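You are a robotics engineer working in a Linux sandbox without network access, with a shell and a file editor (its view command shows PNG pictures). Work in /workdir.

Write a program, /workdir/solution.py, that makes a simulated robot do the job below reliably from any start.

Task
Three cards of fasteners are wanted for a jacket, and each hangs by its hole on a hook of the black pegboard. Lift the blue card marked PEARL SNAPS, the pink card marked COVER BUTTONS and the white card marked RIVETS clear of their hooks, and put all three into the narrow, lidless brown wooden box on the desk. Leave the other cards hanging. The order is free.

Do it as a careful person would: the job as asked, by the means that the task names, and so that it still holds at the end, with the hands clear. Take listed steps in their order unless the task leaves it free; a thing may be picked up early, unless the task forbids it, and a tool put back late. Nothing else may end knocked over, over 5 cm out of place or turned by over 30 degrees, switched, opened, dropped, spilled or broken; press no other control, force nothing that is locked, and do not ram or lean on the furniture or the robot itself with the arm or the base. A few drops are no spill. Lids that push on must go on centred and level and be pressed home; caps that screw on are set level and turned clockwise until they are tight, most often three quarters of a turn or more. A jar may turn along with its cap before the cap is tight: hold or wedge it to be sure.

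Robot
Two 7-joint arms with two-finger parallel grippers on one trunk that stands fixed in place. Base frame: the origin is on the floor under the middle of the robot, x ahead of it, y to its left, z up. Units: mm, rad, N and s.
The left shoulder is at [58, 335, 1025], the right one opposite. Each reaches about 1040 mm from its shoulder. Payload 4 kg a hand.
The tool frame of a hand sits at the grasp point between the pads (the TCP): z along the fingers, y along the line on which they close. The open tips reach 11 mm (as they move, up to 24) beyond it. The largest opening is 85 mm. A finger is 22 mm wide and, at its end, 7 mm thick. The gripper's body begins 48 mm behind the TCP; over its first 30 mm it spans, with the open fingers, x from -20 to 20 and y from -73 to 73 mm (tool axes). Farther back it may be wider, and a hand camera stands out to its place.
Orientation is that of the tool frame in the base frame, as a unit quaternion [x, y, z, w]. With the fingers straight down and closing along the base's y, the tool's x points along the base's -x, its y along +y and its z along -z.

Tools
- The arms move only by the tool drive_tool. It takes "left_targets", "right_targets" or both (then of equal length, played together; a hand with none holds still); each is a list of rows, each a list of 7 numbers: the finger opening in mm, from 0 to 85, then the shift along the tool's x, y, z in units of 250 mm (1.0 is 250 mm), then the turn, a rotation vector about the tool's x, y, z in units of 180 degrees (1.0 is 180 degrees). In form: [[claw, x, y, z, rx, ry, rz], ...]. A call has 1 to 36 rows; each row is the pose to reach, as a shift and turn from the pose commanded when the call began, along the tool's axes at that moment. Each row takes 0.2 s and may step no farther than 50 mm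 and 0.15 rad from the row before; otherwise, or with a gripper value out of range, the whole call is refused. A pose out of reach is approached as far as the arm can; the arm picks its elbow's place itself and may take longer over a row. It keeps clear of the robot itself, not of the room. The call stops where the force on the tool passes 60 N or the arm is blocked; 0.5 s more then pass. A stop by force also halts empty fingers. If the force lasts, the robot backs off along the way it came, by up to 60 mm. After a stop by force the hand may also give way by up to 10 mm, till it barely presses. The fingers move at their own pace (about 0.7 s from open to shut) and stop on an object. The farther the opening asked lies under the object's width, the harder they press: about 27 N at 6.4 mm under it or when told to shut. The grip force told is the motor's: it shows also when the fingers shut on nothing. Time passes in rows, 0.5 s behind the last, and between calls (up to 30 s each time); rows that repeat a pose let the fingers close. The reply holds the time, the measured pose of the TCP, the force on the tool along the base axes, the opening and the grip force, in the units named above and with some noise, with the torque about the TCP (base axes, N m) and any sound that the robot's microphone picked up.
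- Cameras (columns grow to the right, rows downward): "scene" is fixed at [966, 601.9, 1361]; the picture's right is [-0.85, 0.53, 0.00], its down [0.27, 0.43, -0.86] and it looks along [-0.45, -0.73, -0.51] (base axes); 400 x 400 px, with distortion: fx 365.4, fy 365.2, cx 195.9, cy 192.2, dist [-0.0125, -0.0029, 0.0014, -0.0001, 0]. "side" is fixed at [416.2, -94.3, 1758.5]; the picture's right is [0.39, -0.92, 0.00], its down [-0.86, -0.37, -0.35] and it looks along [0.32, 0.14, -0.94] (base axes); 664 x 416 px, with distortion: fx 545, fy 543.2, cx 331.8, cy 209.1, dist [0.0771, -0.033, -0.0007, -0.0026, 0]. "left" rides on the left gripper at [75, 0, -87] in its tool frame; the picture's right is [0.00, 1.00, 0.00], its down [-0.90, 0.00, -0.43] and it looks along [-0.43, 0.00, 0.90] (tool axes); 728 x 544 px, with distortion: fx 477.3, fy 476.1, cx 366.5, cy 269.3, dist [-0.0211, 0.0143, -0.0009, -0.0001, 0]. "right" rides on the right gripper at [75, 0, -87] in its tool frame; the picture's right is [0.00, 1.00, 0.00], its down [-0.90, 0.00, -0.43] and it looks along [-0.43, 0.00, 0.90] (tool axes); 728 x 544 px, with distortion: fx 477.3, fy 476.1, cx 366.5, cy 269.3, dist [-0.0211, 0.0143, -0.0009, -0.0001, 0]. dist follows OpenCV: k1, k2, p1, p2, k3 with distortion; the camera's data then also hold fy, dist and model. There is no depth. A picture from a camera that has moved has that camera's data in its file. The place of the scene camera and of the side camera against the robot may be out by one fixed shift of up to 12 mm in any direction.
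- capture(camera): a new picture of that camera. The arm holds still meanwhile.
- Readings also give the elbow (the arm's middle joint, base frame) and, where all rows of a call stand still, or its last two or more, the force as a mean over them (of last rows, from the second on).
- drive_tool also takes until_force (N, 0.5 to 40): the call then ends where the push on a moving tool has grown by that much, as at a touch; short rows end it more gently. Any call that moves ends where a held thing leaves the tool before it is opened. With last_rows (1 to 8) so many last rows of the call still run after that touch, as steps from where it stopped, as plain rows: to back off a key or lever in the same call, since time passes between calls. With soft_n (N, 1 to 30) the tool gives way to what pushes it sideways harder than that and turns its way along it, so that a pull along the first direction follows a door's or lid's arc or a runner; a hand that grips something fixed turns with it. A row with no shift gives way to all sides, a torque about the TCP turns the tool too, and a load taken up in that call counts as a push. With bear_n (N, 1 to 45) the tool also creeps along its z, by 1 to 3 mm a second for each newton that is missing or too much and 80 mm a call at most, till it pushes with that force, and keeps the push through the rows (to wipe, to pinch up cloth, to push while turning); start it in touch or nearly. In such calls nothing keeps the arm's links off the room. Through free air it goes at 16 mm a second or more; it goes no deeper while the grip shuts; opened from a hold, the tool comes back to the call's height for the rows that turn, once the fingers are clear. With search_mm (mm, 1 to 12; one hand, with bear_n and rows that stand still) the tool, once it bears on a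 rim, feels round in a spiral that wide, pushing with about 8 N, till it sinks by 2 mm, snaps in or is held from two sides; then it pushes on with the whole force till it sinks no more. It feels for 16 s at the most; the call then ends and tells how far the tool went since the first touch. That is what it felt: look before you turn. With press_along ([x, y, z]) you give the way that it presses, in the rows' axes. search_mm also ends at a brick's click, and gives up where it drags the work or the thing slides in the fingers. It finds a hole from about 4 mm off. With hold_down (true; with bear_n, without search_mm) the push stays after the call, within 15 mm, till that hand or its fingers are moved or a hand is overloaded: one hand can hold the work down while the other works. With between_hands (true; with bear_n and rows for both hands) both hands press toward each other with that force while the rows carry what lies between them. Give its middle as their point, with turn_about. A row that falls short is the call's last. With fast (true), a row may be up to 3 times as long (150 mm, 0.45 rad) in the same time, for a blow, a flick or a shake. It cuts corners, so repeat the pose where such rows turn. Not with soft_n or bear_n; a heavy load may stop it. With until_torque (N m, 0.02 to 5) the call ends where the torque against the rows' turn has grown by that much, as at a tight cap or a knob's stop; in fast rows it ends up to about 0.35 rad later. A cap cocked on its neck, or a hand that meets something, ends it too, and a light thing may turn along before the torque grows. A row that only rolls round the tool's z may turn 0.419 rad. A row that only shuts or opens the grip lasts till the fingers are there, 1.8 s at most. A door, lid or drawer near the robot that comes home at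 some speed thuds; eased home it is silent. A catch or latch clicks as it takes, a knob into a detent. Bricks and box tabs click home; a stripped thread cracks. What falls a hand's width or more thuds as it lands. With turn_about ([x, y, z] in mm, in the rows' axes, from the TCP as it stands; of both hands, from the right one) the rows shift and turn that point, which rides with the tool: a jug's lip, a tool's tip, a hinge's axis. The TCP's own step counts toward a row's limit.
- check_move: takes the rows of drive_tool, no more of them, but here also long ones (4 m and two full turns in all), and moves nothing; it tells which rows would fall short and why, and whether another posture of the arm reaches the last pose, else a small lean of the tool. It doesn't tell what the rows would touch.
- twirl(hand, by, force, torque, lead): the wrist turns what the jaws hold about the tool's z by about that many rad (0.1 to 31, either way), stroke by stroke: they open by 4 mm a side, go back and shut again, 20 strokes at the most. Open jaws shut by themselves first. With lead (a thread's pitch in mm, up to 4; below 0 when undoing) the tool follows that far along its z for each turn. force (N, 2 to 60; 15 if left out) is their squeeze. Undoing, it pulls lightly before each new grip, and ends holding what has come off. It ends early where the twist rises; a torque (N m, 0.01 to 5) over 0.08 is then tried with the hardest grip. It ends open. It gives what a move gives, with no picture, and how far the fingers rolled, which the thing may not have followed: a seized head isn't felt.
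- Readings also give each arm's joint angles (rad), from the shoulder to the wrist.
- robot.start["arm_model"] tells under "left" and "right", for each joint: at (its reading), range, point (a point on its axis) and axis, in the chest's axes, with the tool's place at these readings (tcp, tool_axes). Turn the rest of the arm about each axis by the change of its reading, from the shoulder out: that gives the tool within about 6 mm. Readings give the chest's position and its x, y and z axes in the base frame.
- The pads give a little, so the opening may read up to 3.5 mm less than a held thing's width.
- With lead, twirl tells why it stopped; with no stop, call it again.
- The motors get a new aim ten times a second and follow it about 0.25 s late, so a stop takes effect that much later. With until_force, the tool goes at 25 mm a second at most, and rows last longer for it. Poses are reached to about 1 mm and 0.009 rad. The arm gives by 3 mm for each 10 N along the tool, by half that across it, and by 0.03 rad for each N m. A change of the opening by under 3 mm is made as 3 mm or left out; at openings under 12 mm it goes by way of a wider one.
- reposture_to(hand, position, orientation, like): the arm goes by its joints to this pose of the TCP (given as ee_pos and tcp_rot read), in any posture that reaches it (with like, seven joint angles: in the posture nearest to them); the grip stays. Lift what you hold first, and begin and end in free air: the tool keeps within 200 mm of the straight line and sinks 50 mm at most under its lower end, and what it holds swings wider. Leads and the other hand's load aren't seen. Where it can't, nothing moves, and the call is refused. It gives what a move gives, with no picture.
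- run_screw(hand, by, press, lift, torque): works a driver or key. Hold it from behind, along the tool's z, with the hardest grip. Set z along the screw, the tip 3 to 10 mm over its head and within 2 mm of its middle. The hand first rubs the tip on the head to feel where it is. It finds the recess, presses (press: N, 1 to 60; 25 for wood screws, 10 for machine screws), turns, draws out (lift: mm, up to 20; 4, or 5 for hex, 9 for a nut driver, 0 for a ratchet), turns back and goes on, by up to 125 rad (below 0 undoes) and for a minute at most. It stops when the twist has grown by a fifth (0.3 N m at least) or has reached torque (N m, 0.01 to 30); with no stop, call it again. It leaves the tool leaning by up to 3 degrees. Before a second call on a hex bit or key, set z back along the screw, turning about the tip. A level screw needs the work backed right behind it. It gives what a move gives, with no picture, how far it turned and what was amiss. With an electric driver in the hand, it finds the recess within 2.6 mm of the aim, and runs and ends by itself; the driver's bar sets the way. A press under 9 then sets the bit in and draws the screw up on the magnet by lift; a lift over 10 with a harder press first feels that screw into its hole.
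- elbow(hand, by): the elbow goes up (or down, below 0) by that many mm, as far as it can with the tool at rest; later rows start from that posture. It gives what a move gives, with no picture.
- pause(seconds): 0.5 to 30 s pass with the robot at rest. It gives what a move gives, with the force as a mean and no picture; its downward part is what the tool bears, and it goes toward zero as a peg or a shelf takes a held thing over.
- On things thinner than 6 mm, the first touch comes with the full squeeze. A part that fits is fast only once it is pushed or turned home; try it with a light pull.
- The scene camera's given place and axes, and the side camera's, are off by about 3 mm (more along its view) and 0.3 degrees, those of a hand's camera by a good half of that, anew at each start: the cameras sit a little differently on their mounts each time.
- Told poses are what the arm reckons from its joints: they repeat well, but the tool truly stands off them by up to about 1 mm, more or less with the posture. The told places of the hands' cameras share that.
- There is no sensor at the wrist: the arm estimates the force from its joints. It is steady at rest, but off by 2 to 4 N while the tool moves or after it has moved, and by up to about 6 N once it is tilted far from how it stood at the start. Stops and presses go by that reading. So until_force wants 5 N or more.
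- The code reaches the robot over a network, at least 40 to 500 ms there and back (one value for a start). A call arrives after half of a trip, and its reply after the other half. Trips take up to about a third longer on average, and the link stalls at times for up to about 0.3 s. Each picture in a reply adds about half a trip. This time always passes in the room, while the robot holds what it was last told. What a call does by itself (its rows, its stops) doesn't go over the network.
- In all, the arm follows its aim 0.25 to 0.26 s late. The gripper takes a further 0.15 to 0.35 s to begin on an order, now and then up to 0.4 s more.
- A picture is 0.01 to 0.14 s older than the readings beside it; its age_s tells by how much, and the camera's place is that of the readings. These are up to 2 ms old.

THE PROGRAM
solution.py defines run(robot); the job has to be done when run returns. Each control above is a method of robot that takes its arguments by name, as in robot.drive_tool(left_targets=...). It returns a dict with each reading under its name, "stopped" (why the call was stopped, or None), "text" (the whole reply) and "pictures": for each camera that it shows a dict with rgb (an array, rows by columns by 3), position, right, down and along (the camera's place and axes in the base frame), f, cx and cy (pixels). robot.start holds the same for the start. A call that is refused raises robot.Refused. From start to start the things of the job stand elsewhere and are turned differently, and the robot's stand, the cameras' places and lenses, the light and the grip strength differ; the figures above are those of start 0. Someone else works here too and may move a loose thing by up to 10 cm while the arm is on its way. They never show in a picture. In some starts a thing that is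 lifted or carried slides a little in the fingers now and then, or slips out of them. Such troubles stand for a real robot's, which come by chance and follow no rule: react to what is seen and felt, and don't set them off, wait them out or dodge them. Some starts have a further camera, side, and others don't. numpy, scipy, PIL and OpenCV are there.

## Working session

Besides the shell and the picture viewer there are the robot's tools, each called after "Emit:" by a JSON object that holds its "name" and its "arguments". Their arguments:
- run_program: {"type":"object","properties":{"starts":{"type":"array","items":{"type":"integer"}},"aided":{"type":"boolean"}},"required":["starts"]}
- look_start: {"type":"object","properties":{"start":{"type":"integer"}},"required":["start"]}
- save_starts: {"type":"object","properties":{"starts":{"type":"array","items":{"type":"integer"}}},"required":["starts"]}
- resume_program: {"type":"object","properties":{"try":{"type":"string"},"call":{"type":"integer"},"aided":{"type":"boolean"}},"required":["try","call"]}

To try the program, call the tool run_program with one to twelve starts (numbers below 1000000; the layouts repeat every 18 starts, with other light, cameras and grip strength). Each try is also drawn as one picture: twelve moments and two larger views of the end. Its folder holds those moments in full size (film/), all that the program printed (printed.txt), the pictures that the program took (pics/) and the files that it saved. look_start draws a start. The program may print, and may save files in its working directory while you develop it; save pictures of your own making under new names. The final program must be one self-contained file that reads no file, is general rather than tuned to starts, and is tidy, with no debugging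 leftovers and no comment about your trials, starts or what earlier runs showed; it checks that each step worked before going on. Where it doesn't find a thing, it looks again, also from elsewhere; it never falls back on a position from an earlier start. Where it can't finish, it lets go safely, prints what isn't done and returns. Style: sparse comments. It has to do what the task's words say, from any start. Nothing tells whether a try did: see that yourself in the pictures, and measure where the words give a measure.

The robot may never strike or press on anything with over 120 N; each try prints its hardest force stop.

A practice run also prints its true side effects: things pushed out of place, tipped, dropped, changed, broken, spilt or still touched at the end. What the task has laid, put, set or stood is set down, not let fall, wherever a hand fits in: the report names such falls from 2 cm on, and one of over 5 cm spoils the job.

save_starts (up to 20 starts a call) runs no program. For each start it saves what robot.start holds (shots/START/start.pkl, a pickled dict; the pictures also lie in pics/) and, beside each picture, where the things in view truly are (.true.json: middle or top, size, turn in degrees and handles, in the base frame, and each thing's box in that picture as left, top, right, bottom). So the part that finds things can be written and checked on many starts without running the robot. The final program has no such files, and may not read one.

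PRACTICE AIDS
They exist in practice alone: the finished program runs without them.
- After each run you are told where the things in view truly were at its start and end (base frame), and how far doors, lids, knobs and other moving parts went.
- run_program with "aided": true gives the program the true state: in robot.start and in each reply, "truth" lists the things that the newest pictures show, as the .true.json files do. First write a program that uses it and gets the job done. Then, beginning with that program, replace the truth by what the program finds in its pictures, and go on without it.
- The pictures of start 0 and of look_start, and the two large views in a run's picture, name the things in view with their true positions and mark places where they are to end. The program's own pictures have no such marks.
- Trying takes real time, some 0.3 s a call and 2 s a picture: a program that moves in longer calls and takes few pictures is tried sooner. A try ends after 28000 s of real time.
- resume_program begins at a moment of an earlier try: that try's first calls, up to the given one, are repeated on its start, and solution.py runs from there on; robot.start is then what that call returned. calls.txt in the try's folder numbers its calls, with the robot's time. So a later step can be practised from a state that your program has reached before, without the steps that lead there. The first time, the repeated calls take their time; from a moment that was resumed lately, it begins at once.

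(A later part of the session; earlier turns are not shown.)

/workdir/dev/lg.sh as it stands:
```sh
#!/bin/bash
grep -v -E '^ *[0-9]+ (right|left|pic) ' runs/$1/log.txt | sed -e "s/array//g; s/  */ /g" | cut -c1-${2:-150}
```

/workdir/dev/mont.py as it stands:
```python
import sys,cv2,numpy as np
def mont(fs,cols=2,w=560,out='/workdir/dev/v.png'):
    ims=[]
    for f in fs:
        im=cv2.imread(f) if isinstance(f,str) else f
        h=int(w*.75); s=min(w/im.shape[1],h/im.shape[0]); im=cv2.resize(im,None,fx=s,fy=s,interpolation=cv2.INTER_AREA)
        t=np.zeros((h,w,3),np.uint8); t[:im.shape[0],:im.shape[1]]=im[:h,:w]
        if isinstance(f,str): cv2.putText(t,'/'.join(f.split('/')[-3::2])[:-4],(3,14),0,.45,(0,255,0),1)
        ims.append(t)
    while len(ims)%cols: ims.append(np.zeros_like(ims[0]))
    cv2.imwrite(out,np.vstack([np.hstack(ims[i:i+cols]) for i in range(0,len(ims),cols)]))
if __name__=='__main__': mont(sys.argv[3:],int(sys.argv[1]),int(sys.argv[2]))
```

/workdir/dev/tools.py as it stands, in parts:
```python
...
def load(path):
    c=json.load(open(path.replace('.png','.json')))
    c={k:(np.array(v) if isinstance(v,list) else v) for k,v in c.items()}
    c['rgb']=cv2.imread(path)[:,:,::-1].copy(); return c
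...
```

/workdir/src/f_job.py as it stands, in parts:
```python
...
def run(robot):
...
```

Emit:
{"name": "run_program", "arguments": {"starts": [100,101,102,103,104,105,106,107,108,111,113,114], "aided": true}}

```text
start 100: the program ran to its end; ended at 173 s after 101 calls; force stops 0; side effects: none; picture: runs/017_start100/film.png
truly, at the start (base frame, mm): notions card middle [642.0, -360.0, 1011.0], turned -135.0 degrees; carved oak box middle [788.0, -125.0, 793.0], turned 45.0 degrees; notions card middle [736.0, -255.0, 1011.0], turned -135.0 degrees; notions card middle [829.0, -150.0, 1012.0], turned -135.0 degrees; notions card middle [345.0, -657.0, 1011.0], turned -135.0 degrees; notions card middle [439.0, -552.0, 1011.0], turned -135.0 degrees; sewing box lid middle [481.0, 255.0, 872.0], turned to -0.0 degrees (shut 0.0, open 100.0); sewing machine handwheel middle [594.0, 282.0, 950.0], turned to 0.0 degrees (shut 0.0, open 360.0); notions card middle [340.0, -651.0, 851.0], turned -135.0 degrees; paint bottle middle [517.0, -467.0, 1189.0], turned -124.0 degrees; notions card middle [433.0, -546.0, 852.0], turned -135.0 degrees; notions card middle [532.0, -447.0, 1012.0], turned -135.0 degrees; paint bottle middle [549.0, -436.0, 1195.0], turned -131.0 degrees; sunflower sewing box middle [481.0, 255.0, 810.0], turned 135.0 degrees; paint bottle middle [581.0, -404.0, 1187.0], turned -125.0 degrees; sewing machine stitch dial middle [585.0, 398.0, 860.0], turned to 0.0 degrees (shut 0.0, open 120.0)
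truly, at the end (base frame, mm): notions card middle [790.0, -123.0, 785.0], turned 135.0 degrees; carved oak box middle [788.0, -125.0, 793.0], turned 45.0 degrees; notions card middle [790.0, -124.0, 789.0], turned 135.0 degrees; notions card middle [795.0, -119.0, 792.0], turned 135.0 degrees; paint bottle middle [736.0, -248.0, 1183.0], turned -139.0 degrees; paint bottle middle [768.0, -216.0, 1183.0], turned -122.0 degrees; paint bottle middle [704.0, -280.0, 1186.0], turned -143.0 degrees; paint bottle middle [800.0, -185.0, 1183.0], turned -154.0 degrees; paint bottle middle [672.0, -312.0, 1186.0], turned -131.0 degrees; paint bottle middle [641.0, -344.0, 1179.0], turned -118.0 degrees; sewing machine handwheel middle [594.0, 282.0, 950.0], turned to 0.0 degrees (shut 0.0, open 360.0); notions card middle [939.0, -63.0, 1011.0], turned -135.0 degrees; paint bottle middle [581.0, -404.0, 1187.0], turned -125.0 degrees; notions card middle [532.0, -447.0, 1012.0], turned -135.0 degrees; sewing box lid middle [481.0, 255.0, 872.0], turned to -0.0 degrees (shut 0.0, open 100.0); paint bottle middle [549.0, -436.0, 1195.0], turned -131.0 degrees
truly, parts that move: sewing box lid turns from 0 (shut) to 100 (open) degrees: -0 at the start, -0 to -0 on the way, -0 at the end; sewing machine handwheel turns from 0 (shut) to 360 (open) degrees: 0 at the start, 0 to 0 on the way, 0 at the end; sewing machine stitch dial turns from 0 (shut) to 120 (open) degrees: 0 at the start, 0 to 0 on the way, 0 at the end
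All three cards are in the box.

start 101: the program ran to its end; ended at 193 s after 111 calls; force stops 0; side effects: none; picture: runs/017_start101/film.png
truly, at the start (base frame, mm): notions card middle [642.0, -360.0, 1011.0], turned -135.0 degrees; carved oak box middle [709.0, -45.0, 793.0], turned -39.0 degrees; notions card middle [736.0, -255.0, 1011.0], turned -135.0 degrees; notions card middle [829.0, -150.0, 1012.0], turned -135.0 degrees; notions card middle [345.0, -657.0, 1011.0], turned -135.0 degrees; notions card middle [439.0, -552.0, 1011.0], turned -135.0 degrees; sewing box lid middle [481.0, 255.0, 872.0], turned to -0.0 degrees (shut 0.0, open 100.0); sewing machine handwheel middle [594.0, 282.0, 950.0], turned to 0.0 degrees (shut 0.0, open 360.0); notions card middle [340.0, -651.0, 851.0], turned -135.0 degrees; paint bottle middle [517.0, -467.0, 1189.0], turned -124.0 degrees; notions card middle [433.0, -546.0, 852.0], turned -135.0 degrees; sunflower sewing box middle [481.0, 255.0, 810.0], turned 135.0 degrees; notions card middle [532.0, -447.0, 1012.0], turned -135.0 degrees; paint bottle middle [549.0, -436.0, 1195.0], turned -131.0 degrees; sewing machine stitch dial middle [585.0, 398.0, 860.0], turned to 0.0 degrees (shut 0.0, open 120.0); paint bottle middle [581.0, -404.0, 1187.0], turned -125.0 degrees
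truly, at the end (base frame, mm): notions card middle [706.0, -43.0, 785.0], turned -130.0 degrees; carved oak box middle [708.0, -45.0, 793.0], turned -40.0 degrees; notions card middle [705.0, -42.0, 789.0], turned -129.0 degrees; notions card middle [705.0, -42.0, 792.0], turned -129.0 degrees; sewing machine handwheel middle [594.0, 282.0, 950.0], turned to 0.0 degrees (shut 0.0, open 360.0); paint bottle middle [736.0, -248.0, 1183.0], turned -139.0 degrees; paint bottle middle [768.0, -216.0, 1183.0], turned -122.0 degrees; paint bottle middle [704.0, -280.0, 1186.0], turned -143.0 degrees; paint bottle middle [800.0, -185.0, 1183.0], turned -154.0 degrees; paint bottle middle [672.0, -312.0, 1186.0], turned -131.0 degrees; paint bottle middle [641.0, -344.0, 1179.0], turned -118.0 degrees; sewing box lid middle [481.0, 255.0, 872.0], turned to -0.0 degrees (shut 0.0, open 100.0); paint bottle middle [581.0, -404.0, 1187.0], turned -125.0 degrees; notions card middle [939.0, -63.0, 1011.0], turned -135.0 degrees; notions card middle [532.0, -447.0, 1012.0], turned -135.0 degrees; sewing machine middle [739.0, 428.0, 898.0], turned -135.0 degrees
truly, parts that move: sewing box lid turns from 0 (shut) to 100 (open) degrees: -0 at the start, -0 to -0 on the way, -0 at the end; sewing machine handwheel turns from 0 (shut) to 360 (open) degrees: 0 at the start, 0 to 0 on the way, 0 at the end; sewing machine stitch dial turns from 0 (shut) to 120 (open) degrees: 0 at the start, 0 to 0 on the way, 0 at the end
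All three cards are in the box.

start 102: the program ran to its end; ended at 205 s after 105 calls; force stops 0; side effects: none; picture: runs/017_start102/film.png
truly, at the start (base frame, mm): notions card middle [642.0, -360.0, 1011.0], turned -135.0 degrees; carved oak box middle [733.0, -40.0, 793.0], turned -159.0 degrees; notions card middle [736.0, -255.0, 1011.0], turned -135.0 degrees; notions card middle [829.0, -150.0, 1012.0], turned -135.0 degrees; notions card middle [345.0, -657.0, 1011.0], turned -135.0 degrees; notions card middle [439.0, -552.0, 1011.0], turned -135.0 degrees; sewing box lid middle [481.0, 255.0, 872.0], turned to -0.0 degrees (shut 0.0, open 100.0); sewing machine handwheel middle [594.0, 282.0, 950.0], turned to 0.0 degrees (shut 0.0, open 360.0); paint bottle middle [517.0, -467.0, 1189.0], turned -124.0 degrees; notions card middle [340.0, -651.0, 851.0], turned -135.0 degrees; notions card middle [532.0, -447.0, 1012.0], turned -135.0 degrees; notions card middle [433.0, -546.0, 852.0], turned -135.0 degrees; paint bottle middle [549.0, -436.0, 1195.0], turned -131.0 degrees; sunflower sewing box middle [481.0, 255.0, 810.0], turned 135.0 degrees; paint bottle middle [581.0, -404.0, 1187.0], turned -125.0 degrees; sewing machine stitch dial middle [585.0, 398.0, 860.0], turned to 0.0 degrees (shut 0.0, open 120.0)
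truly, at the end (base frame, mm): notions card middle [737.0, -38.0, 785.0], turned 111.0 degrees; carved oak box middle [733.0, -40.0, 793.0], turned -159.0 degrees; notions card middle [735.0, -38.0, 789.0], turned 111.0 degrees; notions card middle [734.0, -39.0, 792.0], turned 111.0 degrees; paint bottle middle [768.0, -216.0, 1183.0], turned -122.0 degrees; paint bottle middle [736.0, -248.0, 1183.0], turned -139.0 degrees; sewing machine handwheel middle [594.0, 282.0, 950.0], turned to 0.0 degrees (shut 0.0, open 360.0); paint bottle middle [800.0, -185.0, 1183.0], turned -154.0 degrees; paint bottle middle [704.0, -280.0, 1186.0], turned -143.0 degrees; paint bottle middle [672.0, -312.0, 1186.0], turned -131.0 degrees; paint bottle middle [641.0, -344.0, 1179.0], turned -118.0 degrees; notions card middle [939.0, -63.0, 1011.0], turned -135.0 degrees; sewing box lid middle [481.0, 255.0, 872.0], turned to -0.0 degrees (shut 0.0, open 100.0); sewing machine stitch dial middle [585.0, 398.0, 860.0], turned to 0.0 degrees (shut 0.0, open 120.0); paint bottle middle [581.0, -404.0, 1187.0], turned -125.0 degrees; sewing machine middle [739.0, 428.0, 898.0], turned -135.0 degrees
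truly, parts that move: sewing box lid turns from 0 (shut) to 100 (open) degrees: -0 at the start, -0 to -0 on the way, -0 at the end; sewing machine handwheel turns from 0 (shut) to 360 (open) degrees: 0 at the start, 0 to 0 on the way, 0 at the end; sewing machine stitch dial turns from 0 (shut) to 120 (open) degrees: 0 at the start, 0 to 0 on the way, 0 at the end
All three cards are in the box.

start 103: the program ran to its end; ended at 190 s after 105 calls; force stops 0; side effects: none; picture: runs/017_start103/film.png
truly, at the start (base frame, mm): notions card middle [713.0, -360.0, 1011.0], turned -135.0 degrees; carved oak box middle [754.0, 39.0, 793.0], turned 102.0 degrees; notions card middle [806.0, -255.0, 1011.0], turned -135.0 degrees; notions card middle [900.0, -150.0, 1012.0], turned -135.0 degrees; notions card middle [416.0, -657.0, 1011.0], turned -135.0 degrees; notions card middle [510.0, -552.0, 1011.0], turned -135.0 degrees; sewing box lid middle [552.0, 255.0, 872.0], turned to -0.0 degrees (shut 0.0, open 100.0); paint bottle middle [588.0, -467.0, 1189.0], turned -124.0 degrees; sewing machine handwheel middle [664.0, 282.0, 950.0], turned to 0.0 degrees (shut 0.0, open 360.0); notions card middle [411.0, -651.0, 851.0], turned -135.0 degrees; sunflower sewing box middle [552.0, 255.0, 810.0], turned 135.0 degrees; notions card middle [603.0, -447.0, 1012.0], turned -135.0 degrees; paint bottle middle [619.0, -436.0, 1195.0], turned -131.0 degrees; notions card middle [504.0, -546.0, 852.0], turned -135.0 degrees; paint bottle middle [651.0, -404.0, 1187.0], turned -125.0 degrees; notions card middle [614.0, -459.0, 851.0], turned -135.0 degrees
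truly, at the end (base frame, mm): notions card middle [755.0, 38.0, 785.0], turned -168.0 degrees; carved oak box middle [754.0, 39.0, 793.0], turned 102.0 degrees; notions card middle [754.0, 40.0, 789.0], turned -168.0 degrees; notions card middle [754.0, 42.0, 792.0], turned -168.0 degrees; sewing machine handwheel middle [664.0, 282.0, 950.0], turned to 0.0 degrees (shut 0.0, open 360.0); paint bottle middle [839.0, -216.0, 1183.0], turned -122.0 degrees; paint bottle middle [870.0, -185.0, 1183.0], turned -154.0 degrees; paint bottle middle [807.0, -248.0, 1183.0], turned -139.0 degrees; sewing box lid middle [552.0, 255.0, 872.0], turned to -0.0 degrees (shut 0.0, open 100.0); paint bottle middle [775.0, -280.0, 1186.0], turned -143.0 degrees; paint bottle middle [743.0, -312.0, 1186.0], turned -131.0 degrees; paint bottle middle [711.0, -344.0, 1179.0], turned -118.0 degrees; notions card middle [1010.0, -63.0, 1011.0], turned -135.0 degrees; sunflower sewing box middle [552.0, 255.0, 810.0], turned 135.0 degrees; sewing machine cord middle [894.0, 103.0, 769.0]; sewing machine middle [810.0, 428.0, 898.0], turned -135.0 degrees
truly, parts that move: sewing box lid turns from 0 (shut) to 100 (open) degrees: -0 at the start, -0 to -0 on the way, -0 at the end; sewing machine handwheel turns from 0 (shut) to 360 (open) degrees: 0 at the start, 0 to 0 on the way, 0 at the end; open carton back flap turns from 90 (shut) to -40 (open) degrees: -0 at the start, -0 to -0 on the way, -0 at the end
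All three cards are in the box.

start 104: the program ran to its end; ended at 206 s after 109 calls; force stops 0; side effects: none; picture: runs/017_start104/film.png
truly, at the start (base frame, mm): notions card middle [678.0, -395.0, 1011.0], turned -135.0 degrees; carved oak box middle [721.0, -57.0, 793.0], turned -72.0 degrees; notions card middle [771.0, -290.0, 1011.0], turned -135.0 degrees; notions card middle [864.0, -185.0, 1012.0], turned -135.0 degrees; notions card middle [381.0, -692.0, 1011.0], turned -135.0 degrees; notions card middle [474.0, -587.0, 1011.0], turned -135.0 degrees; sewing box lid middle [516.0, 219.0, 872.0], turned to -0.0 degrees (shut 0.0, open 100.0); sewing machine handwheel middle [629.0, 247.0, 950.0], turned to 0.0 degrees (shut 0.0, open 360.0); paint bottle middle [552.0, -503.0, 1189.0], turned -124.0 degrees; notions card middle [375.0, -686.0, 851.0], turned -135.0 degrees; sunflower sewing box middle [516.0, 219.0, 810.0], turned 135.0 degrees; notions card middle [567.0, -482.0, 1012.0], turned -135.0 degrees; paint bottle middle [584.0, -471.0, 1195.0], turned -131.0 degrees; notions card middle [468.0, -581.0, 852.0], turned -135.0 degrees; paint bottle middle [616.0, -439.0, 1187.0], turned -125.0 degrees; sewing machine power switch middle [606.0, 363.0, 790.0], slid to 0.0 (shut 0.0, open 20.0)
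truly, at the end (base frame, mm): notions card middle [721.0, -58.0, 785.0], turned -162.0 degrees; carved oak box middle [721.0, -57.0, 793.0], turned -72.0 degrees; notions card middle [722.0, -61.0, 789.0], turned -162.0 degrees; notions card middle [720.0, -56.0, 792.0], turned -162.0 degrees; sewing machine handwheel middle [629.0, 247.0, 950.0], turned to 0.0 degrees (shut 0.0, open 360.0); paint bottle middle [771.0, -284.0, 1183.0], turned -139.0 degrees; paint bottle middle [803.0, -252.0, 1183.0], turned -122.0 degrees; paint bottle middle [740.0, -315.0, 1186.0], turned -143.0 degrees; paint bottle middle [835.0, -220.0, 1183.0], turned -154.0 degrees; paint bottle middle [708.0, -347.0, 1186.0], turned -131.0 degrees; paint bottle middle [676.0, -379.0, 1179.0], turned -118.0 degrees; sewing box lid middle [516.0, 219.0, 872.0], turned to -0.0 degrees (shut 0.0, open 100.0); paint bottle middle [616.0, -439.0, 1187.0], turned -125.0 degrees; sewing machine middle [774.0, 392.0, 898.0], turned -135.0 degrees; notions card middle [975.0, -98.0, 1011.0], turned -135.0 degrees; notions card middle [567.0, -482.0, 1012.0], turned -135.0 degrees
truly, parts that move: sewing box lid turns from 0 (shut) to 100 (open) degrees: -0 at the start, -0 to -0 on the way, -0 at the end; sewing machine handwheel turns from 0 (shut) to 360 (open) degrees: 0 at the start, 0 to 0 on the way, 0 at the end; sewing machine power switch slides from 0 (shut) to 20 (open) mm: 0 at the start, 0 to 0 on the way, 0 at the end
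All three cards are in the box.

start 105: the program ran to its end; ended at 214 s after 100 calls; force stops 0; side effects: none; picture: runs/017_start105/film.png
truly, at the start (base frame, mm): notions card middle [642.0, -360.0, 1011.0], turned -135.0 degrees; carved oak box middle [746.0, -42.0, 793.0], turned -176.0 degrees; notions card middle [736.0, -255.0, 1011.0], turned -135.0 degrees; notions card middle [829.0, -150.0, 1012.0], turned -135.0 degrees; notions card middle [345.0, -657.0, 1011.0], turned -135.0 degrees; notions card middle [439.0, -552.0, 1011.0], turned -135.0 degrees; sewing box lid middle [481.0, 255.0, 872.0], turned to -0.0 degrees (shut 0.0, open 100.0); sewing machine handwheel middle [594.0, 282.0, 950.0], turned to 0.0 degrees (shut 0.0, open 360.0); paint bottle middle [517.0, -467.0, 1189.0], turned -124.0 degrees; sunflower sewing box middle [481.0, 255.0, 810.0], turned 135.0 degrees; paint bottle middle [549.0, -436.0, 1195.0], turned -131.0 degrees; notions card middle [532.0, -447.0, 1012.0], turned -135.0 degrees; notions card middle [340.0, -651.0, 851.0], turned -135.0 degrees; notions card middle [433.0, -546.0, 852.0], turned -135.0 degrees; paint bottle middle [581.0, -404.0, 1187.0], turned -125.0 degrees; sewing machine power switch middle [571.0, 398.0, 790.0], slid to 0.0 (shut 0.0, open 20.0)
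truly, at the end (base frame, mm): notions card middle [744.0, -42.0, 785.0], turned 94.0 degrees; carved oak box middle [746.0, -42.0, 793.0], turned -176.0 degrees; notions card middle [748.0, -42.0, 789.0], turned 94.0 degrees; notions card middle [743.0, -42.0, 792.0], turned 94.0 degrees; paint bottle middle [768.0, -216.0, 1183.0], turned -122.0 degrees; paint bottle middle [736.0, -248.0, 1183.0], turned -139.0 degrees; paint bottle middle [800.0, -185.0, 1183.0], turned -154.0 degrees; sewing machine handwheel middle [594.0, 282.0, 950.0], turned to 0.0 degrees (shut 0.0, open 360.0); paint bottle middle [704.0, -280.0, 1186.0], turned -143.0 degrees; paint bottle middle [672.0, -312.0, 1186.0], turned -131.0 degrees; paint bottle middle [641.0, -344.0, 1179.0], turned -118.0 degrees; notions card middle [939.0, -63.0, 1011.0], turned -135.0 degrees; sewing box lid middle [481.0, 255.0, 872.0], turned to -0.0 degrees (shut 0.0, open 100.0); paint bottle middle [581.0, -404.0, 1187.0], turned -125.0 degrees; notions card middle [934.0, -57.0, 851.0], turned -135.0 degrees; sewing machine middle [739.0, 428.0, 898.0], turned -135.0 degrees
truly, parts that move: sewing box lid turns from 0 (shut) to 100 (open) degrees: -0 at the start, -0 to -0 on the way, -0 at the end; sewing machine handwheel turns from 0 (shut) to 360 (open) degrees: 0 at the start, 0 to 0 on the way, 0 at the end; sewing machine power switch slides from 0 (shut) to 20 (open) mm: 0 at the start, 0 to 0 on the way, 0 at the end
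All three cards are in the box.

start 106: the program ran to its end; ended at 186 s after 112 calls; force stops 0; side effects: none; picture: runs/017_start106/film.png
truly, at the start (base frame, mm): notions card middle [678.0, -324.0, 1011.0], turned -135.0 degrees; carved oak box middle [764.0, -10.0, 793.0], turned -19.0 degrees; notions card middle [771.0, -220.0, 1011.0], turned -135.0 degrees; notions card middle [864.0, -115.0, 1012.0], turned -135.0 degrees; notions card middle [381.0, -621.0, 1011.0], turned -135.0 degrees; notions card middle [474.0, -517.0, 1011.0], turned -135.0 degrees; notions card middle [375.0, -616.0, 851.0], turned -135.0 degrees; notions card middle [468.0, -511.0, 852.0], turned -135.0 degrees; notions card middle [567.0, -412.0, 1012.0], turned -135.0 degrees; paint bottle middle [552.0, -432.0, 1189.0], turned -124.0 degrees; sewing box lid middle [516.0, 290.0, 872.0], turned to -0.0 degrees (shut 0.0, open 100.0); sewing machine handwheel middle [629.0, 318.0, 950.0], turned to 0.0 degrees (shut 0.0, open 360.0); paint bottle middle [584.0, -400.0, 1195.0], turned -131.0 degrees; notions card middle [579.0, -423.0, 851.0], turned -135.0 degrees; sunflower sewing box middle [516.0, 290.0, 810.0], turned 135.0 degrees; paint bottle middle [616.0, -368.0, 1187.0], turned -125.0 degrees
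truly, at the end (base frame, mm): notions card middle [763.0, -10.0, 785.0], turned -109.0 degrees; carved oak box middle [764.0, -10.0, 793.0], turned -19.0 degrees; notions card middle [763.0, -10.0, 789.0], turned -109.0 degrees; notions card middle [763.0, -10.0, 792.0], turned -109.0 degrees; paint bottle middle [771.0, -213.0, 1183.0], turned -139.0 degrees; paint bottle middle [803.0, -181.0, 1183.0], turned -122.0 degrees; sewing machine handwheel middle [629.0, 318.0, 950.0], turned to 0.0 degrees (shut 0.0, open 360.0); paint bottle middle [740.0, -245.0, 1186.0], turned -143.0 degrees; paint bottle middle [835.0, -149.0, 1183.0], turned -154.0 degrees; paint bottle middle [708.0, -276.0, 1186.0], turned -131.0 degrees; paint bottle middle [676.0, -308.0, 1179.0], turned -118.0 degrees; sewing box lid middle [516.0, 290.0, 872.0], turned to -0.0 degrees (shut 0.0, open 100.0); notions card middle [975.0, -27.0, 1011.0], turned -135.0 degrees; paint bottle middle [616.0, -368.0, 1187.0], turned -125.0 degrees; notions card middle [567.0, -412.0, 1012.0], turned -135.0 degrees; notions card middle [969.0, -22.0, 851.0], turned -135.0 degrees
truly, parts that move: sewing box lid turns from 0 (shut) to 100 (open) degrees: -0 at the start, -0 to -0 on the way, -0 at the end; sewing machine handwheel turns from 0 (shut) to 360 (open) degrees: 0 at the start, 0 to 0 on the way, 0 at the end; sewing machine stitch dial turns from 0 (shut) to 120 (open) degrees: 0 at the start, 0 to 0 on the way, 0 at the end
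All three cards are in the box.

start 107: the program ran to its end; ended at 208 s after 108 calls; force stops 0; side effects: none; picture: runs/017_start107/film.png
truly, at the start (base frame, mm): notions card middle [607.0, -324.0, 1011.0], turned -135.0 degrees; carved oak box middle [723.0, -35.0, 793.0], turned 112.0 degrees; notions card middle [700.0, -220.0, 1011.0], turned -135.0 degrees; notions card middle [794.0, -115.0, 1012.0], turned -135.0 degrees; notions card middle [310.0, -621.0, 1011.0], turned -135.0 degrees; paint bottle middle [482.0, -432.0, 1189.0], turned -124.0 degrees; notions card middle [403.0, -517.0, 1011.0], turned -135.0 degrees; sewing machine handwheel middle [558.0, 318.0, 950.0], turned to 0.0 degrees (shut 0.0, open 360.0); sewing box lid middle [445.0, 290.0, 872.0], turned to -0.0 degrees (shut 0.0, open 100.0); paint bottle middle [513.0, -400.0, 1195.0], turned -131.0 degrees; sunflower sewing box middle [445.0, 290.0, 810.0], turned 135.0 degrees; paint bottle middle [545.0, -368.0, 1187.0], turned -125.0 degrees; notions card middle [497.0, -412.0, 1012.0], turned -135.0 degrees; notions card middle [304.0, -616.0, 851.0], turned -135.0 degrees; sewing machine stitch dial middle [550.0, 433.0, 860.0], turned to 0.0 degrees (shut 0.0, open 120.0); notions card middle [398.0, -511.0, 852.0], turned -135.0 degrees
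truly, at the end (base frame, mm): notions card middle [724.0, -36.0, 785.0], turned -158.0 degrees; carved oak box middle [723.0, -35.0, 793.0], turned 112.0 degrees; notions card middle [723.0, -35.0, 789.0], turned -158.0 degrees; notions card middle [723.0, -34.0, 792.0], turned -158.0 degrees; paint bottle middle [701.0, -213.0, 1183.0], turned -139.0 degrees; paint bottle middle [733.0, -181.0, 1183.0], turned -122.0 degrees; paint bottle middle [764.0, -149.0, 1183.0], turned -154.0 degrees; paint bottle middle [669.0, -245.0, 1186.0], turned -143.0 degrees; paint bottle middle [637.0, -276.0, 1186.0], turned -131.0 degrees; paint bottle middle [605.0, -308.0, 1179.0], turned -118.0 degrees; notions card middle [904.0, -27.0, 1011.0], turned -135.0 degrees; paint bottle middle [545.0, -368.0, 1187.0], turned -125.0 degrees; sewing box lid middle [445.0, 290.0, 872.0], turned to -0.0 degrees (shut 0.0, open 100.0); notions card middle [497.0, -412.0, 1012.0], turned -135.0 degrees; notions card middle [898.0, -22.0, 851.0], turned -135.0 degrees; sewing machine middle [704.0, 463.0, 898.0], turned -135.0 degrees
truly, parts that move: sewing machine handwheel turns from 0 (shut) to 360 (open) degrees: 0 at the start, 0 to 0 on the way, 0 at the end; sewing box lid turns from 0 (shut) to 100 (open) degrees: -0 at the start, -0 to -0 on the way, -0 at the end; sewing machine stitch dial turns from 0 (shut) to 120 (open) degrees: 0 at the start, 0 to 0 on the way, 0 at the end
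All three cards are in the box.

start 108: the program ran to its end; ended at 188 s after 105 calls; force stops 0; side effects: none; picture: runs/017_start108/film.png
truly, at the start (base frame, mm): notions card middle [678.0, -324.0, 1011.0], turned -135.0 degrees; carved oak box middle [737.0, 78.0, 793.0], turned -41.0 degrees; notions card middle [771.0, -220.0, 1011.0], turned -135.0 degrees; notions card middle [864.0, -115.0, 1012.0], turned -135.0 degrees; sewing box lid middle [516.0, 290.0, 872.0], turned to -0.0 degrees (shut 0.0, open 100.0); sewing machine handwheel middle [629.0, 318.0, 950.0], turned to 0.0 degrees (shut 0.0, open 360.0); paint bottle middle [676.0, -308.0, 1179.0], turned -118.0 degrees; paint bottle middle [616.0, -368.0, 1187.0], turned -125.0 degrees; paint bottle middle [708.0, -276.0, 1186.0], turned -131.0 degrees; notions card middle [567.0, -412.0, 1012.0], turned -135.0 degrees; paint bottle middle [584.0, -400.0, 1195.0], turned -131.0 degrees; paint bottle middle [740.0, -245.0, 1186.0], turned -143.0 degrees; paint bottle middle [552.0, -432.0, 1189.0], turned -124.0 degrees; paint bottle middle [771.0, -213.0, 1183.0], turned -139.0 degrees; sunflower sewing box middle [516.0, 290.0, 810.0], turned 135.0 degrees; paint bottle middle [803.0, -181.0, 1183.0], turned -122.0 degrees
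truly, at the end (base frame, mm): notions card middle [735.0, 79.0, 785.0], turned -131.0 degrees; carved oak box middle [737.0, 78.0, 793.0], turned -41.0 degrees; notions card middle [737.0, 77.0, 789.0], turned -131.0 degrees; notions card middle [734.0, 80.0, 792.0], turned -131.0 degrees; sewing machine handwheel middle [629.0, 318.0, 950.0], turned to 0.0 degrees (shut 0.0, open 360.0); paint bottle middle [803.0, -181.0, 1183.0], turned -122.0 degrees; paint bottle middle [835.0, -149.0, 1183.0], turned -154.0 degrees; paint bottle middle [771.0, -213.0, 1183.0], turned -139.0 degrees; paint bottle middle [740.0, -245.0, 1186.0], turned -143.0 degrees; sewing box lid middle [516.0, 290.0, 872.0], turned to -0.0 degrees (shut 0.0, open 100.0); paint bottle middle [708.0, -276.0, 1186.0], turned -131.0 degrees; sewing machine stitch dial middle [621.0, 433.0, 860.0], turned to 0.0 degrees (shut 0.0, open 120.0); notions card middle [975.0, -27.0, 1011.0], turned -135.0 degrees; paint bottle middle [676.0, -308.0, 1179.0], turned -118.0 degrees; sewing machine cord middle [859.0, 138.0, 769.0]; sewing machine middle [774.0, 463.0, 898.0], turned -135.0 degrees
truly, parts that move: sewing box lid turns from 0 (shut) to 100 (open) degrees: -0 at the start, -0 to -0 on the way, -0 at the end; sewing machine handwheel turns from 0 (shut) to 360 (open) degrees: 0 at the start, 0 to 0 on the way, 0 at the end; sewing machine stitch dial turns from 0 (shut) to 120 (open) degrees: 0 at the start, 0 to 0 on the way, 0 at the end; sewing machine power switch slides from 0 (shut) to 20 (open) mm: 0 at the start, 0 to 0 on the way, 0 at the end; open carton back flap turns from 90 (shut) to -40 (open) degrees: -0 at the start, -0 to -0 on the way, -0 at the end
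All three cards are in the box.

start 111: the program ran to its end; ended at 192 s after 110 calls; force stops 0; side effects: none; picture: runs/017_start111/film.png
truly, at the start (base frame, mm): notions card middle [678.0, -395.0, 1011.0], turned -135.0 degrees; carved oak box middle [720.0, -50.0, 793.0], turned -43.0 degrees; notions card middle [771.0, -290.0, 1011.0], turned -135.0 degrees; notions card middle [864.0, -185.0, 1012.0], turned -135.0 degrees; notions card middle [381.0, -692.0, 1011.0], turned -135.0 degrees; notions card middle [474.0, -587.0, 1011.0], turned -135.0 degrees; notions card middle [375.0, -686.0, 851.0], turned -135.0 degrees; sewing box lid middle [516.0, 219.0, 872.0], turned to -0.0 degrees (shut 0.0, open 100.0); sewing machine handwheel middle [629.0, 247.0, 950.0], turned to 0.0 degrees (shut 0.0, open 360.0); notions card middle [468.0, -581.0, 852.0], turned -135.0 degrees; paint bottle middle [552.0, -503.0, 1189.0], turned -124.0 degrees; notions card middle [567.0, -482.0, 1012.0], turned -135.0 degrees; sunflower sewing box middle [516.0, 219.0, 810.0], turned 135.0 degrees; paint bottle middle [584.0, -471.0, 1195.0], turned -131.0 degrees; paint bottle middle [616.0, -439.0, 1187.0], turned -125.0 degrees; notions card middle [579.0, -494.0, 851.0], turned -135.0 degrees
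truly, at the end (base frame, mm): notions card middle [718.0, -48.0, 785.0], turned -133.0 degrees; carved oak box middle [720.0, -50.0, 793.0], turned -43.0 degrees; notions card middle [719.0, -48.0, 789.0], turned -133.0 degrees; notions card middle [717.0, -47.0, 792.0], turned -133.0 degrees; sewing machine handwheel middle [629.0, 247.0, 950.0], turned to 0.0 degrees (shut 0.0, open 360.0); paint bottle middle [771.0, -284.0, 1183.0], turned -139.0 degrees; paint bottle middle [803.0, -252.0, 1183.0], turned -122.0 degrees; paint bottle middle [740.0, -315.0, 1186.0], turned -143.0 degrees; paint bottle middle [835.0, -220.0, 1183.0], turned -154.0 degrees; paint bottle middle [708.0, -347.0, 1186.0], turned -131.0 degrees; paint bottle middle [676.0, -379.0, 1179.0], turned -118.0 degrees; sewing box lid middle [516.0, 219.0, 872.0], turned to -0.0 degrees (shut 0.0, open 100.0); notions card middle [975.0, -98.0, 1011.0], turned -135.0 degrees; paint bottle middle [616.0, -439.0, 1187.0], turned -125.0 degrees; sewing machine middle [774.0, 392.0, 898.0], turned -135.0 degrees; notions card middle [567.0, -482.0, 1012.0], turned -135.0 degrees
truly, parts that move: sewing box lid turns from 0 (shut) to 100 (open) degrees: -0 at the start, -0 to -0 on the way, -0 at the end; sewing machine handwheel turns from 0 (shut) to 360 (open) degrees: 0 at the start, 0 to 0 on the way, 0 at the end
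All three cards are in the box.

start 113: the program ran to its end; ended at 212 s after 106 calls; force stops 0; side effects: none; picture: runs/017_start113/film.png
truly, at the start (base frame, mm): notions card middle [607.0, -324.0, 1011.0], turned -135.0 degrees; carved oak box middle [660.0, -4.0, 793.0], turned 157.0 degrees; notions card middle [700.0, -220.0, 1011.0], turned -135.0 degrees; notions card middle [794.0, -115.0, 1012.0], turned -135.0 degrees; sewing machine handwheel middle [558.0, 318.0, 950.0], turned to 0.0 degrees (shut 0.0, open 360.0); sewing box lid middle [445.0, 290.0, 872.0], turned to -0.0 degrees (shut 0.0, open 100.0); paint bottle middle [482.0, -432.0, 1189.0], turned -124.0 degrees; notions card middle [310.0, -621.0, 1011.0], turned -135.0 degrees; notions card middle [403.0, -517.0, 1011.0], turned -135.0 degrees; paint bottle middle [513.0, -400.0, 1195.0], turned -131.0 degrees; sunflower sewing box middle [445.0, 290.0, 810.0], turned 135.0 degrees; paint bottle middle [545.0, -368.0, 1187.0], turned -125.0 degrees; notions card middle [497.0, -412.0, 1012.0], turned -135.0 degrees; sewing machine stitch dial middle [550.0, 433.0, 860.0], turned to 0.0 degrees (shut 0.0, open 120.0); sewing machine power switch middle [535.0, 433.0, 790.0], slid to 0.0 (shut 0.0, open 20.0); notions card middle [304.0, -616.0, 851.0], turned -135.0 degrees
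truly, at the end (base frame, mm): notions card middle [662.0, -5.0, 785.0], turned -113.0 degrees; carved oak box middle [660.0, -4.0, 793.0], turned 157.0 degrees; notions card middle [661.0, -5.0, 789.0], turned -113.0 degrees; notions card middle [663.0, -5.0, 792.0], turned -113.0 degrees; sewing machine handwheel middle [558.0, 318.0, 950.0], turned to 0.0 degrees (shut 0.0, open 360.0); paint bottle middle [701.0, -213.0, 1183.0], turned -139.0 degrees; paint bottle middle [733.0, -181.0, 1183.0], turned -122.0 degrees; paint bottle middle [669.0, -245.0, 1186.0], turned -143.0 degrees; paint bottle middle [637.0, -276.0, 1186.0], turned -131.0 degrees; paint bottle middle [764.0, -149.0, 1183.0], turned -154.0 degrees; paint bottle middle [605.0, -308.0, 1179.0], turned -118.0 degrees; paint bottle middle [545.0, -368.0, 1187.0], turned -125.0 degrees; sewing box lid middle [445.0, 290.0, 872.0], turned to -0.0 degrees (shut 0.0, open 100.0); notions card middle [497.0, -412.0, 1012.0], turned -135.0 degrees; notions card middle [904.0, -27.0, 1011.0], turned -135.0 degrees; sewing machine middle [704.0, 463.0, 898.0], turned -135.0 degrees
truly, parts that move: sewing machine handwheel turns from 0 (shut) to 360 (open) degrees: 0 at the start, 0 to 0 on the way, 0 at the end; sewing box lid turns from 0 (shut) to 100 (open) degrees: -0 at the start, -0 to -0 on the way, -0 at the end; sewing machine stitch dial turns from 0 (shut) to 120 (open) degrees: 0 at the start, 0 to 0 on the way, 0 at the end; sewing machine power switch slides from 0 (shut) to 20 (open) mm: 0 at the start, 0 to 0 on the way, 0 at the end
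All three cards are in the box.

start 114: the program ran to its end; ended at 179 s after 108 calls; force stops 0; side effects: none; picture: runs/017_start114/film.png
truly, at the start (base frame, mm): notions card middle [678.0, -324.0, 1011.0], turned -135.0 degrees; carved oak box middle [739.0, -32.0, 793.0], turned 131.0 degrees; notions card middle [771.0, -220.0, 1011.0], turned -135.0 degrees; notions card middle [864.0, -115.0, 1012.0], turned -135.0 degrees; notions card middle [381.0, -621.0, 1011.0], turned -135.0 degrees; notions card middle [474.0, -517.0, 1011.0], turned -135.0 degrees; sewing box lid middle [516.0, 290.0, 872.0], turned to -0.0 degrees (shut 0.0, open 100.0); sewing machine handwheel middle [629.0, 318.0, 950.0], turned to 0.0 degrees (shut 0.0, open 360.0); paint bottle middle [552.0, -432.0, 1189.0], turned -124.0 degrees; notions card middle [375.0, -616.0, 851.0], turned -135.0 degrees; sunflower sewing box middle [516.0, 290.0, 810.0], turned 135.0 degrees; notions card middle [468.0, -511.0, 852.0], turned -135.0 degrees; paint bottle middle [584.0, -400.0, 1195.0], turned -131.0 degrees; notions card middle [567.0, -412.0, 1012.0], turned -135.0 degrees; paint bottle middle [616.0, -368.0, 1187.0], turned -125.0 degrees; sewing machine stitch dial middle [621.0, 433.0, 860.0], turned to 0.0 degrees (shut 0.0, open 120.0)
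truly, at the end (base frame, mm): notions card middle [741.0, -34.0, 785.0], turned -139.0 degrees; carved oak box middle [739.0, -32.0, 793.0], turned 131.0 degrees; notions card middle [739.0, -31.0, 789.0], turned -139.0 degrees; notions card middle [739.0, -31.0, 792.0], turned -139.0 degrees; paint bottle middle [771.0, -213.0, 1183.0], turned -139.0 degrees; paint bottle middle [740.0, -245.0, 1186.0], turned -143.0 degrees; paint bottle middle [803.0, -181.0, 1183.0], turned -122.0 degrees; sewing machine handwheel middle [629.0, 318.0, 950.0], turned to 0.0 degrees (shut 0.0, open 360.0); paint bottle middle [708.0, -276.0, 1186.0], turned -131.0 degrees; paint bottle middle [835.0, -149.0, 1183.0], turned -154.0 degrees; paint bottle middle [676.0, -308.0, 1179.0], turned -118.0 degrees; paint bottle middle [616.0, -368.0, 1187.0], turned -125.0 degrees; sewing box lid middle [516.0, 290.0, 872.0], turned to -0.0 degrees (shut 0.0, open 100.0); notions card middle [567.0, -412.0, 1012.0], turned -135.0 degrees; paint bottle middle [584.0, -400.0, 1195.0], turned -131.0 degrees; notions card middle [975.0, -27.0, 1011.0], turned -135.0 degrees
truly, parts that move: sewing box lid turns from 0 (shut) to 100 (open) degrees: -0 at the start, -0 to -0 on the way, -0 at the end; sewing machine handwheel turns from 0 (shut) to 360 (open) degrees: 0 at the start, 0 to 0 on the way, 0 at the end; sewing machine stitch dial turns from 0 (shut) to 120 (open) degrees: 0 at the start, 0 to 0 on the way, 0 at the end
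All three cards are in the box.
```

```bash
cd /workdir; python3 dev/sum.py 017 | cut -c5-; for r in runs/017_start*; do echo -n "$(grep -o 'right .* sw [-0-9.]*' $r/log.txt | awk '{print $NF}' | sort -g | sed -n '1p;$p' | tr '\n' ' ')| "; done; echo; grep -h 'elbow' runs/017_start*/log.txt | awk '{print $4}' | sort -g | tail -8 | tr '\n' ' '
```

```text
start100 guess 0.68 box [0.78, 0.8, 0.76, 0.76] boxerr [1.82 3.83 0.51] n0 [29.0, 36.0, 45.0] th [54, 46, 40] faces 3 noheld 1 heldrot 4.01 unm 0.98 tint [0.82, 0.47, 0.31] F 6 off 2.0 [] []
start101 guess 0.49 box [0.58, 0.65, 0.64, 0.6] boxerr [3.35 1.2  0.72] n0 [26.5, 35.5, 43.5] th [52, 46, 40] faces 4 noheld 0 heldrot 5.16 unm 0.95 tint [0.87, 0.54, 0.33] F 7 off 1.9 [] []
start102 guess 0.6 box [0.8, 0.81, 0.76, 0.79] boxerr [1.75 0.03 0.15] n0 [27.0, 36.0, 45.5] th [52, 46, 40] faces 3 noheld 1 heldrot 2.87 unm 0.9 tint [0.74, 0.48, 0.29] F 5 off 2.1 [] []
start103 guess 0.63 box [0.81, 0.8, 0.77, 0.77] boxerr [0.53 1.95 0.44] n0 [30.0, 36.0, 43.0] th [54, 46, 40] faces 3 noheld 0 heldrot 3.44 unm 0.89 tint [0.85, 0.5, 0.28] F 8 off 2.7 [] []
start104 guess 0.7 box [0.72, 0.77, 0.76, 0.72] boxerr [ 0.77 10.91  0.17] n0 [27.5, 36.0, 44.5] th [52, 46, 40] faces 3 noheld 0 heldrot 5.16 unm 0.93 tint [0.79, 0.52, 0.29] F 7 off 4.2 [] []
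start105 guess 0.67 box [0.85, 0.72, 0.77, 0.71] boxerr [4.43 0.4  0.61] n0 [27.5, 35.5, 45.0] th [54, 46, 40] faces 3 noheld 1 heldrot 5.16 unm 0.92 tint [0.82, 0.43, 0.24] F 4 off 1.6 [] []
start106 guess 0.35 box [0.77, 0.74, 0.72, 0.76] boxerr [4.8  0.5  0.17] n0 [29.0, 37.0, 47.5] th [54, 44, 38] faces 4 noheld 2 heldrot 3.44 unm 0.95 tint [0.89, 0.49, 0.27] F 6 off 2.8 [] []
start107 guess 0.82 box [0.84, 0.81, 0.8, 0.8] boxerr [1.38 1.   0.45] n0 [25.5, 35.0, 44.0] th [52, 46, 40] faces 3 noheld 0 heldrot 3.44 unm 0.93 tint [0.91, 0.51, 0.28] F 6 off 1.8 [] []
start108 guess 0.64 box [0.73, 0.74, 0.73, 0.68] boxerr [1.7  0.43 0.3 ] n0 [30.5, 37.0, 43.0] th [54, 44, 40] faces 3 noheld 1 heldrot 7.45 unm 0.93 tint [0.81, 0.48, 0.26] F 5 off 2.3 [] []
start111 guess 0.53 box [0.75, 0.75, 0.71, 0.7] boxerr [0.66 3.83 0.56] n0 [30.5, 37.0, 44.5] th [54, 44, 40] faces 4 noheld 3 heldrot 3.44 unm 0.94 tint [0.86, 0.51, 0.29] F 6 off 2.7 [] []
start113 guess 0.68 box [0.82, 0.82, 0.77, 0.75] boxerr [2.39 1.29 0.39] n0 [29.0, 38.0, 45.0] th [54, 44, 40] faces 3 noheld 0 heldrot 3.44 unm 0.9 tint [0.99, 0.5, 0.27] F 4 off 2.0 [] []
start114 guess 0.64 box [0.84, 0.81, 0.8, 0.76] boxerr [0.5  2.17 0.56] n0 [29.5, 39.5, 46.0] th [54, 44, 38] faces 3 noheld 1 heldrot 3.44 unm 0.97 tint [0.92, 0.55, 0.32] F 5 off 2.8 [] []
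-0.08 0.26 | -0.09 0.29 | -0.08 0.30 | -0.72 0.52 | -0.17 0.54 | -0.04 0.26 | -0.10 0.26 | -0.29 0.34 | -0.56 0.23 | -0.16 0.30 | -0.04 0.32 | -0.16 0.30 | 
0.22 0.22 0.23 0.24 0.26 0.27 0.29 0.31 
```

```bash
cd /workdir && dev/lg.sh 017_start104 120 | grep -E 'box|unmoved'; dev/lg.sh 017_start106 120 | grep -E 'box' | head -4; python3 - <<'E'
import glob,json,subprocess
def tops(r): return [f for f in sorted(glob.glob(f'runs/{r}/pics/*_right.png'))[1:] if json.load(open(f.replace('.png','.json')))['along'][2]<-.8]
fs=tops('017_start101')[:2]+tops('017_start104')[1:4]+sorted(glob.glob('runs/017_start106/pics/*_left.png'))[1:2]
subprocess.run(['python3','dev/mont.py','3','520',*fs])
E
```

```text
 4 box guess [718.73 -58.42 793.5 ] 0.7
 5 box True [719.66 -57.07 793.5 ] 0.72 ('err', ([-0.35, -1.3 , 0. ]))
 10 unmoved? 0.98 0.99
 10 unmoved? 0.98 0.99
 10 unmoved? -1.0 0.97
 11 box True [719.64 -56.75 793.5 ] 0.77 ('err', ([-0.66, -1.22, -0.17]))
 11 unmoved? 0.98 0.83
 14 unmoved? 0.99 0.99
 15 unmoved? 0.99 0.99
 15 unmoved? -1.0 0.93
 16 box True [719.79 -56.58 793.5 ] 0.76 ('err', ([-0.77, -1.02, 0.15]))
 16 unmoved? 0.96 0.85
 18 unmoved? 0.98 0.99
 19 unmoved? 0.98 0.99
 19 unmoved? -1.0 0.93
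 20 box True [710.49 -59.97 793.5 ] 0.72 ('err', ([ -0.42, -10.91, 0.17]))
 20 unmoved? 0.99 0.76
 6 box guess [761.46 -5.56 793.5 ] 0.35
 7 box False [764.13 -9.61 793.5 ] 0.68 ('err', ([0. , 0.41, 0.15]))
 8 box True [764.19 -10.06 793.5 ] 0.77 ('err', ([0.19, 0. , 0.15]))
 17 box True [759.39 -8.64 793.5 ] 0.74 ('err', ([-4.8 , -0.22, 0.17]))
```

View /workdir/dev/v.png

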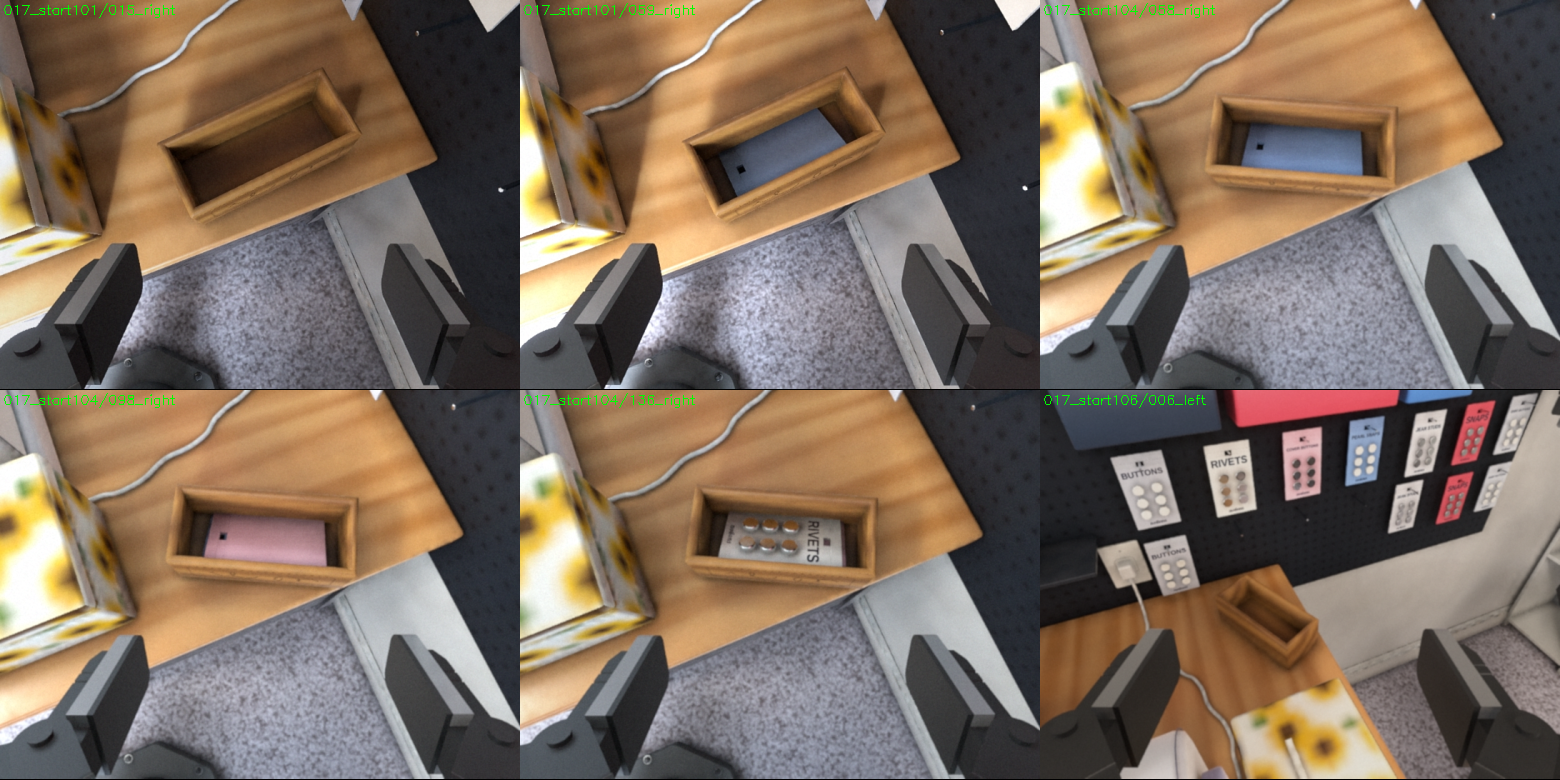

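```bash
cd /workdir && python3 - <<'E'
import glob,re,numpy as np
for d in sorted(glob.glob('runs/01[4-7]_*')):
    out=[];cur=[]
    for l in open(d+'/log.txt'):
        if ' pinch ' in l: cur=[]; out.append(cur)
        m=re.search(r"'true', array\(\[(.*?)\]",l)
        if m:
            t=np.array([float(x) for x in m[1].split(',')])
            e=re.search(r"held \[(.*?)\]",l)
            cur.append((t,None if not e else np.linalg.norm((np.array([float(x) for x in e[1].split()])-t))))
    print(d[5:],' | '.join(' '.join(f'{t[0]:.0f},{t[2]:.0f}'+(f'({e:.0f})' if e is not None else '(-)') for t,e in c) for c in out))
E
```

```text
014_start19 -28,27(-) | -28,23(4) | -28,22(4)
014_start20 -30,25(1) -30,25(-) | -30,24(1) -29,24(-) | -28,23(1) -28,22(1)
014_start22 -30,26(1) | -29,24(1) | -27,23(2)
014_start26 -32,29(2) -35,32(-) | -28,24(2) -26,26(5) -25,33(1) -26,33(-) | -26,26(2) -27,29(6)
014_start27 -31,28(2) -30,28(2) | -29,25(2) -29,25(2) | -28,24(2) -28,30(2)
014_start28 -33,28(1) | -29,24(2) | -31,23(1)
014_start31 -31,27(2) | -29,23(4) | -29,23(3)
014_start35 -30,26(-) | -29,25(-) | -28,23(3)
016_start44 -31,28(2) -30,28(6) | -29,25(3) -29,25(6) | -27,24(3) -27,24(8)
017_start100 -28,30(2) -28,30(-) | -27,26(2) | -30,23(2)
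017_start101 -31,26(1) -31,31(2) | -27,23(2) -27,27(2) | -28,22(2) -28,23(2)
017_start102 -31,28(2) -32,28(2) | -29,25(-) -29,25(3) | -28,25(2) -29,25(3)
017_start103 -28,24(4) | -28,23(5) | -27,22(5)
017_start104 -32,29(1) | -28,25(0) | -27,26(1)
017_start105 -31,27(4) -30,29(5) | -26,27(5) -25,30(-) | -28,24(4) -25,27(5)
017_start106 -29,27(-) -29,27(2) | -28,24(-) -26,23(3) | -27,22(3) -26,25(2)
017_start107 -33,28(2) | -30,26(1) | -30,24(1)
017_start108 -27,28(3) -28,28(-) | -24,30(4) -23,31(3) | -28,25(3) -29,24(4)
017_start111 -28,26(1) -31,26(-) | -26,25(1) -28,25(-) | -26,24(1) -28,24(-)
017_start113 -30,23(2) -30,23(1) | -27,22(1) -29,26(1) | -26,22(2) -28,26(1)
017_start114 -32,27(1) -32,31(-) | -29,23(2) -28,24(1) | -26,24(1) -26,24(1)
```

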